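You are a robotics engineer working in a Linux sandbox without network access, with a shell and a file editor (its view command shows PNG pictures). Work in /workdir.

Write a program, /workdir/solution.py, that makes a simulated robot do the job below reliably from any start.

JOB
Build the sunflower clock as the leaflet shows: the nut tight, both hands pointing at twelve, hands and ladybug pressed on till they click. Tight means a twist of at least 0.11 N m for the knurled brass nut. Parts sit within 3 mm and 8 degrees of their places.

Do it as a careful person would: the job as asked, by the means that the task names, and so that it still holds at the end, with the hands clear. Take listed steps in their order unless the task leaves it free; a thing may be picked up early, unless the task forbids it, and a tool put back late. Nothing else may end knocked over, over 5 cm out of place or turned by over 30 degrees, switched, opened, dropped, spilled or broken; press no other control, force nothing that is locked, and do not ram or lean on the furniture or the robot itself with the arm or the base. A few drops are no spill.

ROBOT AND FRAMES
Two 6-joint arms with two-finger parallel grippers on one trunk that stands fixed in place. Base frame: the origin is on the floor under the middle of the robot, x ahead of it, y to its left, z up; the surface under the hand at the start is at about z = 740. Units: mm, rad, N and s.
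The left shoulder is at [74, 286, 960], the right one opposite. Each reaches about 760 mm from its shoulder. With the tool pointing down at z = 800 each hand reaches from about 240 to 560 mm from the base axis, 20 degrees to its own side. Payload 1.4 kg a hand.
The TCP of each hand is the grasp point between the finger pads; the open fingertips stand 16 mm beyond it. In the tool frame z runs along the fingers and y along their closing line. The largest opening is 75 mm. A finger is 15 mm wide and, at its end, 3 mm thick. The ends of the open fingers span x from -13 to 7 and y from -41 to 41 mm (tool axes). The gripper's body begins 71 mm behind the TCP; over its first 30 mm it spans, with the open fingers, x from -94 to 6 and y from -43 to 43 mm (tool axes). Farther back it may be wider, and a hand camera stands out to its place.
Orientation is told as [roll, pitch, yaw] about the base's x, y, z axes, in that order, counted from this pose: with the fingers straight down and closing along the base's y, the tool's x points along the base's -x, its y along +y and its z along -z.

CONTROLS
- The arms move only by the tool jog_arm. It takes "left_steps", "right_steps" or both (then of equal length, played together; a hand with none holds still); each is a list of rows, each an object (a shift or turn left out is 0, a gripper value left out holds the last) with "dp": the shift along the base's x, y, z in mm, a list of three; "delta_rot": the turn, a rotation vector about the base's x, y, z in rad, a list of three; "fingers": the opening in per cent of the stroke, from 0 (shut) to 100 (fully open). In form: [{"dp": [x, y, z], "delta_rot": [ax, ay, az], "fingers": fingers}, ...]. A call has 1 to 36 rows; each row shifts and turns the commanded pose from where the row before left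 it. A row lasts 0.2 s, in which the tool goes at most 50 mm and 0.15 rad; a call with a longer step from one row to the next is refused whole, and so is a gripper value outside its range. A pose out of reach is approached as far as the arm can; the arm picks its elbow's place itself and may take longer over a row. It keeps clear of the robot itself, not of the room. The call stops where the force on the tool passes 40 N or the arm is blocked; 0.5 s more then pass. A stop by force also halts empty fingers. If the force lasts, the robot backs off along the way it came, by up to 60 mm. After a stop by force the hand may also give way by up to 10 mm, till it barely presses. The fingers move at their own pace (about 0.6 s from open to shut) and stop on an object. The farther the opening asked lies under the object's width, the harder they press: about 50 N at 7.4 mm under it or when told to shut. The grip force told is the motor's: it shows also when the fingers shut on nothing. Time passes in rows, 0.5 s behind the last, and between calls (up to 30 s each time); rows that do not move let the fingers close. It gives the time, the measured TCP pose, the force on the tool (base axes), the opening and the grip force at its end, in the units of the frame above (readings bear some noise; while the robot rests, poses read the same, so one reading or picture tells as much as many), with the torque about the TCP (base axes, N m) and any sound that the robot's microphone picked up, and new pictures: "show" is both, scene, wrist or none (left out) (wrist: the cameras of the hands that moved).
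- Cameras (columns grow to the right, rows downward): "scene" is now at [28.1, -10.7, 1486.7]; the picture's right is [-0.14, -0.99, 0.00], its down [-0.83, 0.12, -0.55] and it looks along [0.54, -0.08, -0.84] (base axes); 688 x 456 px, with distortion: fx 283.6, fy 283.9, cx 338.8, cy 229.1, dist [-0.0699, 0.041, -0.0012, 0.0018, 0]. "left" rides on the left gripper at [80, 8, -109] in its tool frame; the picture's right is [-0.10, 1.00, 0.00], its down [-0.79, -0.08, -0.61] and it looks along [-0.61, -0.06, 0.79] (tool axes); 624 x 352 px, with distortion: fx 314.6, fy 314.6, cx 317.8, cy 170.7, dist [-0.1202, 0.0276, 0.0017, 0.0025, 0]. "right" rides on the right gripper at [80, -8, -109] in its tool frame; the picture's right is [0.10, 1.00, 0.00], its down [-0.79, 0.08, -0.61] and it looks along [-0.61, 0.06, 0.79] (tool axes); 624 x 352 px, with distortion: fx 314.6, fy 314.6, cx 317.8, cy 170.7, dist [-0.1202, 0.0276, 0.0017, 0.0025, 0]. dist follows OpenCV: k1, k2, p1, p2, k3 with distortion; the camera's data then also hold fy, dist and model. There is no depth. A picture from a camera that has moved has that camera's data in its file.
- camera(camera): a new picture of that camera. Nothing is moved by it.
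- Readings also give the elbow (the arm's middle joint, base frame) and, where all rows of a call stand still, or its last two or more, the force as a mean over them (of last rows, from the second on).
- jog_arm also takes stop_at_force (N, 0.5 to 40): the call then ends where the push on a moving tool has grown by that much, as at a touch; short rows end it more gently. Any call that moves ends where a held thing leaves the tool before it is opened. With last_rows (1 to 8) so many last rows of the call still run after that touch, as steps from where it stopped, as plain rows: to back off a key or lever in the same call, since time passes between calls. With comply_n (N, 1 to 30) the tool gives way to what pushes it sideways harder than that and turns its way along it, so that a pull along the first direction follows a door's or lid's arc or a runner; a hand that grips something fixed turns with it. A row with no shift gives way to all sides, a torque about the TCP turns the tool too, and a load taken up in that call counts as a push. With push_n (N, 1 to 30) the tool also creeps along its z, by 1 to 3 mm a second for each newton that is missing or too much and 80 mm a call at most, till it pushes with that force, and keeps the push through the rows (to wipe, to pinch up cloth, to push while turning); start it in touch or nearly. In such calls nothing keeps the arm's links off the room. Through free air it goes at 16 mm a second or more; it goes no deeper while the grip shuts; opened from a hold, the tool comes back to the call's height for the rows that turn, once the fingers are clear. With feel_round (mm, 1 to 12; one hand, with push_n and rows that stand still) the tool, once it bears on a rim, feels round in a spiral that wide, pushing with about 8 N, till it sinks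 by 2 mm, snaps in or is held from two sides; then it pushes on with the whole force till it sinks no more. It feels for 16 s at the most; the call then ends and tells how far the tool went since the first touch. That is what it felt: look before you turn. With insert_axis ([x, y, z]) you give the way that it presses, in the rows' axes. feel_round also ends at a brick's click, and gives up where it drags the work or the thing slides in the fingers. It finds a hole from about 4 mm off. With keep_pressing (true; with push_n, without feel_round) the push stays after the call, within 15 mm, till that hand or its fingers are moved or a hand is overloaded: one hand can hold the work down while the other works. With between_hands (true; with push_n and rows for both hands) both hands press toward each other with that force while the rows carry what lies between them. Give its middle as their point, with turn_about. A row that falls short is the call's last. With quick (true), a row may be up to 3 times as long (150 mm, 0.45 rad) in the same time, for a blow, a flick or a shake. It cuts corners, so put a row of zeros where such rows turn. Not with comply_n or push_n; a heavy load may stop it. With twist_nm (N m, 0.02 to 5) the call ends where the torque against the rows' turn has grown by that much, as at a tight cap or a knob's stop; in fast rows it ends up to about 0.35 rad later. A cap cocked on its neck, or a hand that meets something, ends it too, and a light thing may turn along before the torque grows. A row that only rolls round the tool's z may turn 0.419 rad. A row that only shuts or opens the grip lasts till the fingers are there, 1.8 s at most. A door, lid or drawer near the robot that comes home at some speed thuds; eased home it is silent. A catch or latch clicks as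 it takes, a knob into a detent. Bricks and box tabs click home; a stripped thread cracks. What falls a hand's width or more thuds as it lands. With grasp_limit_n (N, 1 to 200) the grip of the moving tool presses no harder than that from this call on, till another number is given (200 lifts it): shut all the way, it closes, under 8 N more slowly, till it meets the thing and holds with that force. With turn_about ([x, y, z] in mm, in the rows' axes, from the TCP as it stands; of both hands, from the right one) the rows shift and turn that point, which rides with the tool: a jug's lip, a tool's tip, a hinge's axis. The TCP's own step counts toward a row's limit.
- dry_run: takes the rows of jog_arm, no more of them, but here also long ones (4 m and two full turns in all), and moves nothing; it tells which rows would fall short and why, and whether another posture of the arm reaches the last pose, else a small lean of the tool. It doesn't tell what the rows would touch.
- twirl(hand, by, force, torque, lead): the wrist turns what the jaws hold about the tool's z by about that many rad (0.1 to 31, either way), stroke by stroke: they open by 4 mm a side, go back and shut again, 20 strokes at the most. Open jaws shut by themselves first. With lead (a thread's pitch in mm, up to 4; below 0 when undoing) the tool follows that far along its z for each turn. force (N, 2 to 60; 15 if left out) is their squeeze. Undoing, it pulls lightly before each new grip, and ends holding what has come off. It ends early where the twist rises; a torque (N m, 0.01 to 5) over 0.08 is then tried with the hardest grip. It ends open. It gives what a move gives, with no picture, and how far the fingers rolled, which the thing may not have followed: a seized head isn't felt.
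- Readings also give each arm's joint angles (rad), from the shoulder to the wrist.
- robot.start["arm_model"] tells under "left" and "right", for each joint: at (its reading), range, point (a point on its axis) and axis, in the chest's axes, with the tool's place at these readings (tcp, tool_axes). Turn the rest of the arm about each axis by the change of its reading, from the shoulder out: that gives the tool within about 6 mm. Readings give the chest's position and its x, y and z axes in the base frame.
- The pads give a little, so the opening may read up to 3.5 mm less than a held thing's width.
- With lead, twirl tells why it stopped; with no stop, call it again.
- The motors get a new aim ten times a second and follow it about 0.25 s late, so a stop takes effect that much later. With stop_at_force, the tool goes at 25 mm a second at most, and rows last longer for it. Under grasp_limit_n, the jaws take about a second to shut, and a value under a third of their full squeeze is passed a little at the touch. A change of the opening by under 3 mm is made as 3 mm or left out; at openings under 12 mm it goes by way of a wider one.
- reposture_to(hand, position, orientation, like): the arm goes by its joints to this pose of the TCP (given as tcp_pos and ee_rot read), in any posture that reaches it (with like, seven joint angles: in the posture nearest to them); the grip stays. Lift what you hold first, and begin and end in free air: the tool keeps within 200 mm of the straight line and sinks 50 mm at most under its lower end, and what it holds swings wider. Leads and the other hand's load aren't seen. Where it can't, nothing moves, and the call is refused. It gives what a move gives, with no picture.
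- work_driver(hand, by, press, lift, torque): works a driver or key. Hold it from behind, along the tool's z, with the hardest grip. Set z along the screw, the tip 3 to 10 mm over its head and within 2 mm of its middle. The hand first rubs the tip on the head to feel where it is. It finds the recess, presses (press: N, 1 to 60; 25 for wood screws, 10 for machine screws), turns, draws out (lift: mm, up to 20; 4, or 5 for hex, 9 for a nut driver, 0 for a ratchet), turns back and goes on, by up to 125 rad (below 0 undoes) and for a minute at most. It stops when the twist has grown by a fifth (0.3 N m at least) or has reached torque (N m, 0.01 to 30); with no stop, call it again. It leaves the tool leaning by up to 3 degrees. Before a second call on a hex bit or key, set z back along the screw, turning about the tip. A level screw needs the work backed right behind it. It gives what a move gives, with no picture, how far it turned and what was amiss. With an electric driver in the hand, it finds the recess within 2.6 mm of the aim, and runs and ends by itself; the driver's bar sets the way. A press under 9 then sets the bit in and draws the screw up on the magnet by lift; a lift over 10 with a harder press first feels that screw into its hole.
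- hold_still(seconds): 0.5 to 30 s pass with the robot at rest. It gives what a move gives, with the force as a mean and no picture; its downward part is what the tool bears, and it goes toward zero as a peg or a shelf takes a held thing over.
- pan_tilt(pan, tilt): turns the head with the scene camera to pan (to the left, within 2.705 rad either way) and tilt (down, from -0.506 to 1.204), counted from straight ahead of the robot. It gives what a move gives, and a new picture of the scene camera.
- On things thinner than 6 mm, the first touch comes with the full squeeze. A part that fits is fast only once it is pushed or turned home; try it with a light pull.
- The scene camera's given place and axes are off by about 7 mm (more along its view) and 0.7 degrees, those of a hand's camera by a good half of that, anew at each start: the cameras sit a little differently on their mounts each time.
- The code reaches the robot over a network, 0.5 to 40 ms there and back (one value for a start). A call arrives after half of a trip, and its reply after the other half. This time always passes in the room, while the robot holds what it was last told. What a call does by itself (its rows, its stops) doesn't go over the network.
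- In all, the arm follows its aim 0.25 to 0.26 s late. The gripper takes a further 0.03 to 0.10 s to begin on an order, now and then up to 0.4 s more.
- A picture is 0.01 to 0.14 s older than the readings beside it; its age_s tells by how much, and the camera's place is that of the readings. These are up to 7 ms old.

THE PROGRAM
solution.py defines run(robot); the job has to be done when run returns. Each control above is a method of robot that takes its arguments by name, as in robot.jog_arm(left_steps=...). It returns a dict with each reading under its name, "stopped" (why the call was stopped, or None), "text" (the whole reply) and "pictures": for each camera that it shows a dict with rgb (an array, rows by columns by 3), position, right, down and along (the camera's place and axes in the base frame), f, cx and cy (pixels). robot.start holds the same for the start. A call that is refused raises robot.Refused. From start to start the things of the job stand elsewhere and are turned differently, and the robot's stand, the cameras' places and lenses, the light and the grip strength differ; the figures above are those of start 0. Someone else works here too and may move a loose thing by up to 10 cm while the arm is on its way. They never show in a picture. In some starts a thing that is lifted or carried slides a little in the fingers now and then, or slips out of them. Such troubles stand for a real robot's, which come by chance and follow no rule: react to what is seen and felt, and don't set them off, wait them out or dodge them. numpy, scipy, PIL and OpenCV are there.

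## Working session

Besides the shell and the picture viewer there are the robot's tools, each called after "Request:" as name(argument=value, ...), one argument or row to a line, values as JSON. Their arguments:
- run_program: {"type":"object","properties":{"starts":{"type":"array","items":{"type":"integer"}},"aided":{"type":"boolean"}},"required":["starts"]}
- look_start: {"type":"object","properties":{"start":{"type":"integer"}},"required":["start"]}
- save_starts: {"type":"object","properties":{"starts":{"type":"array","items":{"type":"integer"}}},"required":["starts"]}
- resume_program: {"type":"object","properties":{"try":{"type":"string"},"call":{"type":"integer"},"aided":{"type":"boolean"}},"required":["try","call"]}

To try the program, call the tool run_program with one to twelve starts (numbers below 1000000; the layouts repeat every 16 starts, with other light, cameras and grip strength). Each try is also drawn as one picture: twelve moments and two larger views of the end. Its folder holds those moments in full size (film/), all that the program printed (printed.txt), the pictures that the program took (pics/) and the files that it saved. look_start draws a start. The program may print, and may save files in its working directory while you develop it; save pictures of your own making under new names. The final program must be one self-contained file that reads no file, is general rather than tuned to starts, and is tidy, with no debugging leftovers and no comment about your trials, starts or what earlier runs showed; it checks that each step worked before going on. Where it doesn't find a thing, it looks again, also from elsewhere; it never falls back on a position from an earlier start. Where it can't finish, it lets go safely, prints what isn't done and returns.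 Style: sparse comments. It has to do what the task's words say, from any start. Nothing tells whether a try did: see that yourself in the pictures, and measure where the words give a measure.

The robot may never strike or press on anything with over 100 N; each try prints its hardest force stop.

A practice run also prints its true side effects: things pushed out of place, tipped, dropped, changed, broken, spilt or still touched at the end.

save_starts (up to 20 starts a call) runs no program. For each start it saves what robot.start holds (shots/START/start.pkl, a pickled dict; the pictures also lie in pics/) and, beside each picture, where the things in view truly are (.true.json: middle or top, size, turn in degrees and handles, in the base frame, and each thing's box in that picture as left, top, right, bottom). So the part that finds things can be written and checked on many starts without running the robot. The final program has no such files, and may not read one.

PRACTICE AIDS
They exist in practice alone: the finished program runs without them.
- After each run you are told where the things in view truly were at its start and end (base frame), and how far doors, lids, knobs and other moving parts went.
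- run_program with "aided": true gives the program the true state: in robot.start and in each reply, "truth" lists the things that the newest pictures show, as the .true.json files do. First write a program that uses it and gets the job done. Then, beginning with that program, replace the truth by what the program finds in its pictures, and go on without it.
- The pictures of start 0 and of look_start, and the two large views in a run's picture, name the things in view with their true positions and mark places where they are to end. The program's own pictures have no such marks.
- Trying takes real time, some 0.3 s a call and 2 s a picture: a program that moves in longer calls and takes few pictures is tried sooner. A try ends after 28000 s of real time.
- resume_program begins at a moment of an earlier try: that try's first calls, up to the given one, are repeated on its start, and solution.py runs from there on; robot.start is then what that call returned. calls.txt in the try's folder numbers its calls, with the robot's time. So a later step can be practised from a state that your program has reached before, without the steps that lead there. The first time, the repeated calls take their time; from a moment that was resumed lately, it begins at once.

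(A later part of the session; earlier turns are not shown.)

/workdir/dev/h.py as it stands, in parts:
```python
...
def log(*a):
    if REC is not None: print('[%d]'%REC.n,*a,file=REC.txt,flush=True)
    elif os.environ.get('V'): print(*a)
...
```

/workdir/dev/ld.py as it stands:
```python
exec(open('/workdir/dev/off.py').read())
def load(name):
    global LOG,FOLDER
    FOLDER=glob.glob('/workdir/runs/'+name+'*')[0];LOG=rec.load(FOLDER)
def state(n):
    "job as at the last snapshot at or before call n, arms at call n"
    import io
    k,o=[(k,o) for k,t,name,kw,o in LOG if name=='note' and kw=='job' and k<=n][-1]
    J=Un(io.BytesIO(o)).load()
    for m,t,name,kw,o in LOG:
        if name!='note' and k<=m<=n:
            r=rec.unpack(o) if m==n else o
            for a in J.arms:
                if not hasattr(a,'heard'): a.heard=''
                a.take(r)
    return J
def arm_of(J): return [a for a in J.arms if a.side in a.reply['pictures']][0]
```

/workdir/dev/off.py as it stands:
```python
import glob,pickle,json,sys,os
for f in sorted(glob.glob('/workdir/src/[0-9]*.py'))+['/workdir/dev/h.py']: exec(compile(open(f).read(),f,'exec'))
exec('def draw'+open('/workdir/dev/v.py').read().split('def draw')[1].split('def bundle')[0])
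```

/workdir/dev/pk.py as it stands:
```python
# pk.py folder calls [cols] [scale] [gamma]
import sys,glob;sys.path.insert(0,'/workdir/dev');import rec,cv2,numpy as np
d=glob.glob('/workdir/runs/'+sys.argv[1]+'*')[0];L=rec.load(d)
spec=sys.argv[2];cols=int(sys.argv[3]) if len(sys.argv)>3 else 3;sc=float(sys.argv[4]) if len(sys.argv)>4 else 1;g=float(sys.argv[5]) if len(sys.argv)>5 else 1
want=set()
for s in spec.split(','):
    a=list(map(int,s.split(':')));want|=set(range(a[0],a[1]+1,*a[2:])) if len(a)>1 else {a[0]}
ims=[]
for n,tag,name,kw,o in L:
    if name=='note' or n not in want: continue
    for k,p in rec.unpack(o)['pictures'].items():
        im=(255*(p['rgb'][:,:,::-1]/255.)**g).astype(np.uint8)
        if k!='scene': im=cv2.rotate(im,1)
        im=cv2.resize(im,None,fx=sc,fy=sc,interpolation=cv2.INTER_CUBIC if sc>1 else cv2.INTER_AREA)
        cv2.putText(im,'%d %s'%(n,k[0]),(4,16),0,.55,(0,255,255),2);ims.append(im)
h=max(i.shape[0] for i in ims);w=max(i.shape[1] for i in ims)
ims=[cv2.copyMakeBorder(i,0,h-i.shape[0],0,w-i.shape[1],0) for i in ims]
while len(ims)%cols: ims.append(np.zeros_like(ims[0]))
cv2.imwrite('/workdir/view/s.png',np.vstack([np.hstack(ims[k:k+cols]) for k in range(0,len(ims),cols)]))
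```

Request:
run_program(
  starts=[42,33],
  aided=true,
)

```text
start 42: the program ran to its end; ended at 443 s after 191 calls; force stops 0; side effects: none; picture: runs/030_start42/film.png
truly, at the start (base frame, mm): green clock back middle [461.0, -100.0, 758.0], turned -90.0 degrees; black clock movement middle [663.0, -135.0, 772.0], turned 135.0 degrees; orange petal middle [374.0, 59.0, 747.0], turned 156.0 degrees; yellow petal middle [381.0, 174.0, 747.0], turned 100.0 degrees; yellow petal middle [400.0, 390.0, 747.0], turned 172.0 degrees; orange petal middle [593.0, 331.0, 747.0], turned 97.0 degrees; yellow petal middle [300.0, 208.0, 747.0], turned 33.0 degrees; yellow petal middle [357.0, 311.0, 747.0], turned 25.0 degrees; orange petal middle [661.0, -34.0, 747.0], turned 42.0 degrees; yellow petal middle [500.0, 119.0, 747.0], turned -103.0 degrees; yellow petal middle [511.0, 328.0, 747.0], turned -108.0 degrees; orange petal middle [571.0, 127.0, 747.0], turned -97.0 degrees; yellow petal middle [531.0, 232.0, 747.0], turned 27.0 degrees; yellow petal middle [664.0, 97.0, 747.0], turned 78.0 degrees; brown clock dial middle [649.0, -461.0, 771.0], turned -86.0 degrees; green leaf middle [313.0, -383.0, 747.0], turned 152.0 degrees
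truly, at the end (base frame, mm): green clock back middle [431.0, -132.0, 758.0], turned -113.0 degrees; black clock movement middle [476.0, -152.0, 780.0], turned -113.0 degrees; orange petal middle [441.0, -234.0, 763.0], turned -113.0 degrees; yellow petal middle [381.0, 174.0, 747.0], turned 100.0 degrees; orange petal middle [511.0, -69.0, 763.0], turned 67.0 degrees; yellow petal middle [300.0, 208.0, 747.0], turned 33.0 degrees; yellow petal middle [357.0, 311.0, 747.0], turned 25.0 degrees; orange petal middle [607.0, -9.0, 747.0], turned 66.0 degrees; yellow petal middle [500.0, 119.0, 747.0], turned -103.0 degrees; yellow petal middle [511.0, 328.0, 747.0], turned -108.0 degrees; orange petal middle [395.0, -116.0, 763.0], turned 157.0 degrees; yellow petal middle [531.0, 232.0, 747.0], turned 27.0 degrees; yellow petal middle [664.0, 97.0, 747.0], turned 78.0 degrees; brown clock dial middle [649.0, -461.0, 771.0], turned -86.0 degrees; green leaf middle [313.0, -383.0, 747.0], turned 152.0 degrees; green leaf middle [517.0, -263.0, 747.0], turned -161.0 degrees
halted
real 623 s, 191 calls

start 33: the program ran to its end; ended at 385 s after 149 calls; force stops 1, the hardest at 40 N; side effects: none; picture: runs/030_start33/film.png
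truly, at the start (base frame, mm): green clock back middle [380.0, -193.0, 758.0], turned -90.0 degrees; black clock movement middle [555.0, -401.0, 772.0], turned 110.0 degrees; orange petal middle [313.0, -16.0, 747.0], turned -62.0 degrees; yellow petal middle [418.0, 298.0, 747.0], turned 5.0 degrees; yellow petal middle [368.0, 79.0, 747.0], turned -15.0 degrees; orange petal middle [607.0, -53.0, 747.0], turned 157.0 degrees; yellow petal middle [284.0, 118.0, 747.0], turned -59.0 degrees; yellow petal middle [461.0, -58.0, 747.0], turned 166.0 degrees; orange petal middle [566.0, -240.0, 747.0], turned -120.0 degrees; yellow petal middle [486.0, 79.0, 747.0], turned -82.0 degrees; yellow petal middle [328.0, 239.0, 747.0], turned -139.0 degrees; orange petal middle [242.0, -8.0, 747.0], turned 79.0 degrees; yellow petal middle [591.0, 162.0, 747.0], turned 169.0 degrees; yellow petal middle [592.0, 47.0, 747.0], turned -151.0 degrees; brown clock dial middle [514.0, -603.0, 771.0], turned -96.0 degrees; green leaf middle [283.0, -399.0, 747.0], turned -115.0 degrees
truly, at the end (base frame, mm): green clock back middle [380.0, -193.0, 758.0], turned -90.0 degrees; black clock movement middle [429.0, -193.0, 780.0], turned -90.0 degrees; orange petal middle [339.0, -193.0, 763.0], turned 180.0 degrees; yellow petal middle [418.0, 298.0, 747.0], turned 5.0 degrees; yellow petal middle [368.0, 79.0, 747.0], turned -15.0 degrees; orange petal middle [579.0, -90.0, 756.0], turned 130.0 degrees; yellow petal middle [284.0, 118.0, 747.0], turned -59.0 degrees; yellow petal middle [461.0, -58.0, 747.0], turned 166.0 degrees; orange petal middle [428.0, -283.0, 763.0], turned -90.0 degrees; yellow petal middle [486.0, 79.0, 747.0], turned -82.0 degrees; yellow petal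 middle [328.0, 239.0, 747.0], turned -139.0 degrees; orange petal middle [518.0, -194.0, 763.0], turned 0.0 degrees; yellow petal middle [591.0, 162.0, 747.0], turned 169.0 degrees; yellow petal middle [592.0, 47.0, 747.0], turned -151.0 degrees; brown clock dial middle [514.0, -603.0, 771.0], turned -96.0 degrees; green leaf middle [283.0, -399.0, 747.0], turned -115.0 degrees
Not done: orange petal, yellow petal, leaf, dial, nut, hour hand, minute hand, ladybug (the orange petal isn't where it was).
real 524 s, 149 calls
```

```bash
cd /workdir; cat > dev/lg.sh <<'E'
#!/bin/sh
# lg.sh folder first last [pattern]
awk -v a=${2:-0} -v b=${3:-9999} '{n=substr($1,2)+0} n>=a&&n<=b' /workdir/runs/$1*/log.txt | grep -E "${4:-.}" | cut -c1-${W:-170} | sed 's/  */ /g'
E
chmod +x dev/lg.sh; dev/lg.sh 030_start42 0 999 'PLAN|TROUBLE|DRAW|SLID|landed|seated|drawn|edge|HUNT'; echo; dev/lg.sh 030_start33 0 999 'PLAN|TROUBLE|DRAW|SLID|landed|seated|drawn|edge|HUNT'
```

```text
[3] edge 570.0
[8] PLAN movement [ 659.1 -138.2] ('right', -0.63, 3.14) seat [0. 0.] via [ 370. -260.]
[8] DRAW right [-50.7 -32.1 0. ] -0.38 -0.19
[12] drawn [-44.3 -29. 4.6] [-50.7 -32.1 0. ] [2.8, 1.4, 3.4]
[15] PLAN movement [ 618.1 -166.1] ('right', -0.5, 3.14) seat [0. 0.] via [ 370. -260.]
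[23] PLAN movement [ 368.3 -260.6] ('right', 0.0, 4.71) seat [0. 0.] via None
[34] landed None [ 0.8 -0. 5.4] [-1. -1.7 -1.6 -0.4 0.2 0.2] [-3.0, -1.4, 2.8] 
[38] seated 0.58 60 [-0.5 -0.5 0.2 -0.1 0.4 0.2]
[38] PLAN orange petal [387.1 49.7] ('right', 0.0, 3.14) seat [ 0. -68.] via None
[49] landed None [ 0.1 -1.2 9.1] [-1.7 -1.2 -1.1 -0.4 0.7 -0.3] [1.9, 1.1, 3.3] 
[53] seated 0.89 76 [-1. -0.1 0.8 0.2 0.4 0.5]
[53] PLAN orange petal [572.1 147.2] ('left', -0.35, 1.57) seat [-68. -0.] via None
[57] PLAN orange petal [572.1 147.2] ('left', -0.35, 1.57) seat [-68. -0.] via None
[68] landed None [-1.3 2. 9.7] [ 0.7 0.7 -0.4 -0.4 -0.7 -0.2] [-3.2, 2.4, 3.3] 
[72] seated 0.91 84 [ 0.1 0.4 0.5 0.5 -0.7 -0.6]
[72] PLAN orange petal [589.6 309.7] ('left', -0.35, -1.57) seat [-0. 68.] via None
[83] landed None [ 0. -1. 9.9] [ 0.9 1. -0. 1.4 0.2 0.3] [-3.4, 2.6, 3.6] 
[87] seated 0.93 86 [-0.1 -0.7 0.6 -0.1 0.8 0.4]
[87] PLAN orange petal [640.4 -51.2] ('right', -0.75, 0) seat [68. 0.] via None
[87] SLIDE [-39.5 -60.4 0.2 -0.2 -0.2 -22.9]
[97] PLAN orange petal [640.4 -51.2] ('right', -0.75, 0) seat [68. 0.] via [ 351.6 -310.6]
[97] DRAW left [-139.3 78.7 0. ] -0.42 -0.18
[102] drawn [-142.8 81.3 -9.8] [-139.3 78.7 0. ] [2.5, -1.6, 0.4]
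[105] TROUBLE the orange petal isn't where it was
[110] PLAN orange petal [638.1 -46.9] ('right', -0.75, 0) seat [68. 0.] via [ 351.6 -310.6]
[110] DRAW left [-139.6 78.2 0. ] -0.41 -0.16
[114] drawn [-144.5 82.1 -10.1] [-139.6 78.2 0. ] [2.8, -1.3, 0.9]
[117] TROUBLE the orange petal isn't where it was
[122] PLAN orange petal [630.6 -44.4] ('right', -0.75, 0) seat [68. 0.] via [ 351.6 -310.6]
[122] DRAW left [-139.4 78.5 0. ] -0.47 -0.16
[126] drawn [-143.8 81.9 -10.1] [-139.4 78.5 0. ] [3.0, -2.2, 0.0]
[129] TROUBLE the orange petal isn't where it was
[134] PLAN orange petal [623.1 -36.9] ('left', -0.85, -1.57) seat [68. 0.] via [ 351.6 -310.6]
[134] DRAW left [-122.3 68.1 0. ] -0.55 -0.14
[138] drawn [-127.3 71.3 -10.2] [-122.3 68.1 0. ] [2.3, -1.3, 1.2]
[141] PLAN orange petal [619.9 -36.5] ('left', -0.75, -1.57) seat [68. 0.] via [ 331.6 -290.6]
[141] DRAW left [-139.7 77.9 0. ] -0.46 -0.16
[145] drawn [-145.3 81.2 -10.1] [-139.7 77.9 0. ] [2.0, -1.2, 0.0]
[148] TROUBLE the orange petal isn't where it was
[153] PLAN orange petal [605.6 -29.4] ('right', -0.63, 0) seat [68. 0.] via [ 348.8 -300. ]
[153] DRAW left [-104.7 58.7 0. ] -0.39 -0.13
[157] drawn [-109.1 61.6 -10.2] [-104.7 58.7 0. ] [3.3, -1.8, 0.7]
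[160] PLAN orange petal [613.4 -35.6] ('right', -0.75, 0) seat [68. 0.] via [ 351.6 -310.6]
[160] DRAW left [-122. 68.6 0. ] -0.36 -0.14
[164] drawn [-128. 72.2 -9.6] [-122. 68.6 0. ] [2.6, -2.4, -0.2]
[167] TROUBLE the orange petal isn't where it was
[172] PLAN orange petal [600.6 -31.9] ('left', -0.63, -1.57) seat [68. 0.] via [ 308.8 -220. ]
[172] DRAW left [-121.7 69.2 0. ] -0.41 -0.14
[176] drawn [-127.6 72.2 -10.2] [-121.7 69.2 0. ] [2.6, -1.1, -0.1]
[179] TROUBLE the orange petal isn't where it was
[184] PLAN orange petal [600.6 -29.4] ('right', -0.75, 0) seat [68. 0.] via [ 351.6 -310.6]
[184] DRAW left [-121.9 68.8 0. ] -0.39 -0.14
[188] drawn [-125.5 70.7 -10.3] [-121.9 68.8 0. ] [2.4, -0.6, 0.4]

[3] edge 462.0
[8] PLAN movement [ 550.3 -397.5] ('right', 0.0, 4.71) seat [0. 0.] via None
[18] landed None [ 0.2 -1. 4.3] [-0.9 -1.4 -1.5 -0.2 0.4 0.1] [-2.1, -0.6, 5.1] 
[22] seated 0.81 83 [-0.2 0.1 -0. -0.1 0. 0. ]
[22] PLAN orange petal [250.8 10.4] ('right', 0.0, 3.14) seat [-68. -0.] via None
[23] PLAN orange petal [306.3 8.3] ('right', 0.0, 3.14) seat [-68. -0.] via None
[36] landed None [-0.6 0.1 7.3] [-1. -0.2 -0.8 0.3 0.1 0.1] [0.7, 0.1, 4.6] 
[40] seated 0.91 77 [-0.2 -0.3 0.6 0.1 0. -0. ]
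[40] PLAN orange petal [241.4 -23.7] ('right', -0.2, 0) seat [68. 0.] via None
[50] landed None [-0. 0.3 8.2] [ 0.9 0.1 -2.2 -0.4 0.1 0.1] [1.3, -0.2, 4.1] 
[54] seated 0.70 51 [ 0.1 0.2 -0.1 -0.1 4.8 -0.5]
[54] PLAN orange petal [ 575.8 -222.1] ('right', -0.2, 3.14) seat [ 0. -68.] via None
[66] landed None [-0.8 -0.7 8.5] [-1. -0.8 -0.4 -0.6 0.6 -0. ] [-1.4, 1.2, 5.1] 
[70] seated 0.99 73 [-0.6 -0. 0.7 -0.1 0.2 0.1]
[70] PLAN orange petal [625.8 -59.6] ('right', -0.63, 3.14) seat [-0. 68.] via [320.6 -21.6]
[71] PLAN orange petal [635.3 -59.9] ('left', -0.75, 3.14) seat [-0. 68.] via [320.6 -58.4]
[71] DRAW right [-91.3 -40.8 0. ] -0.36 -0.14
[75] drawn [-99.9 -44.3 -12.3] [-91.3 -40.8 0. ] [2.4, 1.2, 0.1]
[78] PLAN orange petal [624.2 -65.6] ('left', -0.75, 3.14) seat [-0. 68.] via [320.6 -58.4]
[78] DRAW right [-73. -32.7 0. ] -0.36 -0.13
[82] drawn [-48.1 -17.2 -11.2] [-73. -32.7 0. ] [0.0, -0.4, 2.6]
[85] TROUBLE the orange petal isn't where it was
[90] PLAN orange petal [570.6 -76.9] ('right', -0.5, 1.57) seat [-0. 68.] via [291.6 -29.4]
[91] TROUBLE the orange petal isn't where it was
[96] PLAN orange petal [570.6 -76.9] ('right', -0.5, 1.57) seat [-0. 68.] via [291.6 -29.4]
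[97] TROUBLE the orange petal isn't where it was
[102] PLAN orange petal [570.6 -76.9] ('right', -0.5, 1.57) seat [-0. 68.] via [291.6 -29.4]
[103] TROUBLE the orange petal isn't where it was
[108] PLAN orange petal [570.6 -76.9] ('right', -0.5, 1.57) seat [-0. 68.] via [291.6 -29.4]
[109] TROUBLE the orange petal isn't where it was
[114] PLAN orange petal [570.6 -76.9] ('right', -0.5, 1.57) seat [-0. 68.] via [291.6 -29.4]
[115] TROUBLE the orange petal isn't where it was
[120] PLAN orange petal [570.6 -76.9] ('right', -0.5, 1.57) seat [-0. 68.] via [291.6 -29.4]
[121] TROUBLE the orange petal isn't where it was
[126] PLAN orange petal [570.6 -76.9] ('right', -0.5, 1.57) seat [-0. 68.] via [291.6 -29.4]
[127] TROUBLE the orange petal isn't where it was
[132] PLAN orange petal [570.6 -76.9] ('right', -0.5, 1.57) seat [-0. 68.] via [291.6 -29.4]
[133] TROUBLE the orange petal isn't where it was
[138] PLAN orange petal [570.6 -76.9] ('right', -0.5, 1.57) seat [-0. 68.] via [291.6 -29.4]
[139] TROUBLE the orange petal isn't where it was
[144] PLAN orange petal [570.6 -76.9] ('right', -0.5, 1.57) seat [-0. 68.] via [291.6 -29.4]
[145] TROUBLE the orange petal isn't where it was
```

```bash
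cd /workdir && python dev/pk.py 030_start42 98,105,111,117 2 1 0.8 && cp view/s.png view/a.png && python dev/pk.py 030_start33 72,78,79,85 2 1 0.8 && python -c "
import cv2,numpy as np
cv2.imwrite('/workdir/view/s.png',np.vstack([cv2.imread('/workdir/view/a.png'),cv2.imread('/workdir/view/s.png')]))"; dev/lg.sh 030_start42 97 105; dev/lg.sh 030_start33 70 85; cat > dev/calls.py <<'E'
# calls.py folder a b
exec(open('/workdir/dev/ld.py').read())
load(sys.argv[1]);a,b=map(int,sys.argv[2:4])
for n,t,name,kw,o in LOG:
    if name!='note' and a<=n<=b:
        s='left' if 'left_steps' in kw else 'right';rows=kw.get(s+'_steps',[])
        print(n,s[0],len(rows),np.sum([r.get('dp',[0,0,0]) for r in rows],0),o[s+'_tcp_pos'],o[s+'_ee_rot'],'F',o[s+'_contact_force'],'w',o[s+'_width'],o.get('heard',''),str(o.get('stopped') or '')[:90],'P'*len(o['pictures']))
E
python dev/calls.py 030_start42 98 105; python dev/calls.py 030_start33 72 85
```

```text
[97] clock 0.69 425 [-0.5 0. -0.7 0. -0.3 0.1]
[97] PLAN orange petal [640.4 -51.2] ('right', -0.75, 0) seat [68. 0.] via [ 351.6 -310.6]
[97] DRAW left [-139.3 78.7 0. ] -0.42 -0.18
[99] orange petal 0.97 0.40 91 [ 4. -1.1 -0.3 -0. -0. -0.2]
[102] drawn [-142.8 81.3 -9.8] [-139.3 78.7 0. ] [2.5, -1.6, 0.4]
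[105] orange petal 0.00 0.00 0 [ 0. 0. -0. -0. -0. 0.]
[105] TROUBLE the orange petal isn't where it was
[70] clock 0.78 404 [ 0.1 -0.3 0.3 -0.1 -0.1 -0.1]
[70] seated 0.99 73 [-0.6 -0. 0.7 -0.1 0.2 0.1]
[70] PLAN orange petal [625.8 -59.6] ('right', -0.63, 3.14) seat [-0. 68.] via [320.6 -21.6]
[71] yellow petal 0.90 0.48 48 [-4.7 1.4 1.7 0. 0.1 -0.6]
[71] orange petal 0.91 0.40 49 [-9.3 -2.2 1.8 -0. 0.1 -7.3]
[71] PLAN orange petal [635.3 -59.9] ('left', -0.75, 3.14) seat [-0. 68.] via [320.6 -58.4]
[71] DRAW right [-91.3 -40.8 0. ] -0.36 -0.14
[72] orange petal 0.95 0.38 77 [ 2.8 -1.1 1.3 -0. -0. 0.4]
[75] drawn [-99.9 -44.3 -12.3] [-91.3 -40.8 0. ] [2.4, 1.2, 0.1]
[78] orange petal 0.00 0.00 0 [ 0. 0. 0. -0. -0. 0.]
[78] orange petal 0.96 0.36 66 [ 1.2 5. 1.5 -0.1 0.1 -12.9]
[78] PLAN orange petal [624.2 -65.6] ('left', -0.75, 3.14) seat [-0. 68.] via [320.6 -58.4]
[78] DRAW right [-73. -32.7 0. ] -0.36 -0.13
[79] orange petal 0.87 0.37 75 [-0.8 2.7 0.4 -0.1 -0.1 -0.9]
[82] drawn [-48.1 -17.2 -11.2] [-73. -32.7 0. ] [0.0, -0.4, 2.6]
[85] orange petal 0.04 0.10 8 [ 38.3 0.5 0.3 -0. -0. -167.8]
[85] orange petal 0.26 0.33 24 [ 43.8 -4.6 -0. -0. -0. 176.4]
[85] orange petal 0.31 0.29 22 [ 0.3 0.1 0.3 -0. 0. 0.9]
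[85] TROUBLE the orange petal isn't where it was
98 r 20 [-340.2 -380.8  140.2] [137.3, -532.8, 960.5] [-0.003, -0.031, -1.236] F [1.1, -1.9, 0.8] w 63.0   
99 l 24 [ 371.9 -506.1 -136.8] [597.8, -26.5, 830.2] [0.777, 0.047, -2.133] F [-0.7, 1.4, 1.0] w 6.8   P
100 l 4 [ 54.1  -8.1 -48.6] [652.5, -37.0, 785.9] [0.776, 0.044, -2.133] F [-1.9, 0.3, -0.1] w 6.8   
101 l 5 [-18.6  10.9 -48.8] [655.0, -39.0, 777.4] [0.782, 0.038, -2.135] F [-1.5, -0.2, 4.8] w 6.7   
102 l 20 [-138.8   74.5   21.4] [509.4, 42.9, 763.5] [0.747, 0.032, -2.14] F [2.5, -1.6, 0.4] w 6.7   
103 l 2 [15.2 -7.4 12.6] [510.1, 43.6, 763.6] [0.749, 0.033, -2.138] F [-0.6, 1.4, 1.2] w 6.8   
104 l 2 [-0.4  1.4 15. ] [510.4, 44.3, 772.6] [0.745, 0.035, -2.138] F [0.6, -1.3, -0.7] w 6.8   
105 l 5 [-36.6  11.2  39.5] [474.6, 54.6, 813.4] [0.745, 0.033, -2.14] F [0.7, -0.5, -1.1] w 6.8   P
72 r 11 [ 26.2 -41.6  20.1] [582.2, -79.3, 833.1] [0.433, -0.021, -1.168] F [2.8, 0.8, -0.4] w 5.6   P
73 r 4 [ 18.8  31.5 -68.2] [601.4, -50.6, 777.9] [0.434, -0.017, -1.157] F [-3.4, -1.1, 0.7] w 5.6   
74 r 5 [-18.3 -17.9 -40.2] [604.0, -53.9, 769.4] [0.442, -0.017, -1.161] F [-0.5, 1.4, 5.6] w 5.6   
75 r 13 [-86.3 -38.3  22. ] [503.6, -99.0, 755.7] [0.398, -0.023, -1.159] F [2.4, 1.2, 0.1] w 5.6   
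76 r 2 [7.  6.3 2.2] [503.1, -98.1, 755.6] [0.398, -0.021, -1.159] F [-0.1, -0.5, 1.2] w 5.6   
77 r 2 [ 3.5  2.3 20.1] [504.5, -97.0, 768.2] [0.403, -0.021, -1.157] F [0.1, -0.2, -1.4] w 5.6   
78 r 5 [-20.3 -19.6  46.7] [488.7, -114.4, 818.0] [0.407, -0.026, -1.161] F [0.8, 0.7, -0.3] w 5.6   P
79 r 11 [91.7 41.9  9.1] [580.0, -76.4, 837.2] [0.281, -0.017, -1.152] F [-3.0, -1.0, -0.3] w 5.6   P
80 r 4 [ 17.3  18.4 -60.2] [598.7, -57.7, 778.5] [0.29, -0.018, -1.15] F [1.8, 1.5, -0.4] w 5.6   
81 r 5 [-15.5  -8.7 -28.6] [597.9, -58.6, 770.4] [0.297, -0.026, -1.152] F [3.0, 0.3, 5.4] w 5.6   
82 r 10 [-69.7 -38.8  12.4] [549.4, -78.8, 756.3] [0.258, -0.009, -1.152] F [0.0, -0.4, 2.6] w 5.6  stopped in row 7 (right hand): the force on the tool passed its limit at 40 N (the reading 
83 r 2 [0. 0. 0.] [549.4, -78.8, 756.4] [0.258, -0.009, -1.152] F [-1.1, 0.3, 0.9] w 5.6   
84 r 2 [ 2.9  1.  20.6] [546.5, -80.2, 764.0] [0.239, -0.007, -1.152] F [0.0, 0.0, -1.5] w 5.6   
85 r 5 [-12.4 -17.1  49.6] [540.3, -94.0, 819.4] [0.255, -0.01, -1.154] F [1.7, 1.2, -0.6] w 5.6   P
```

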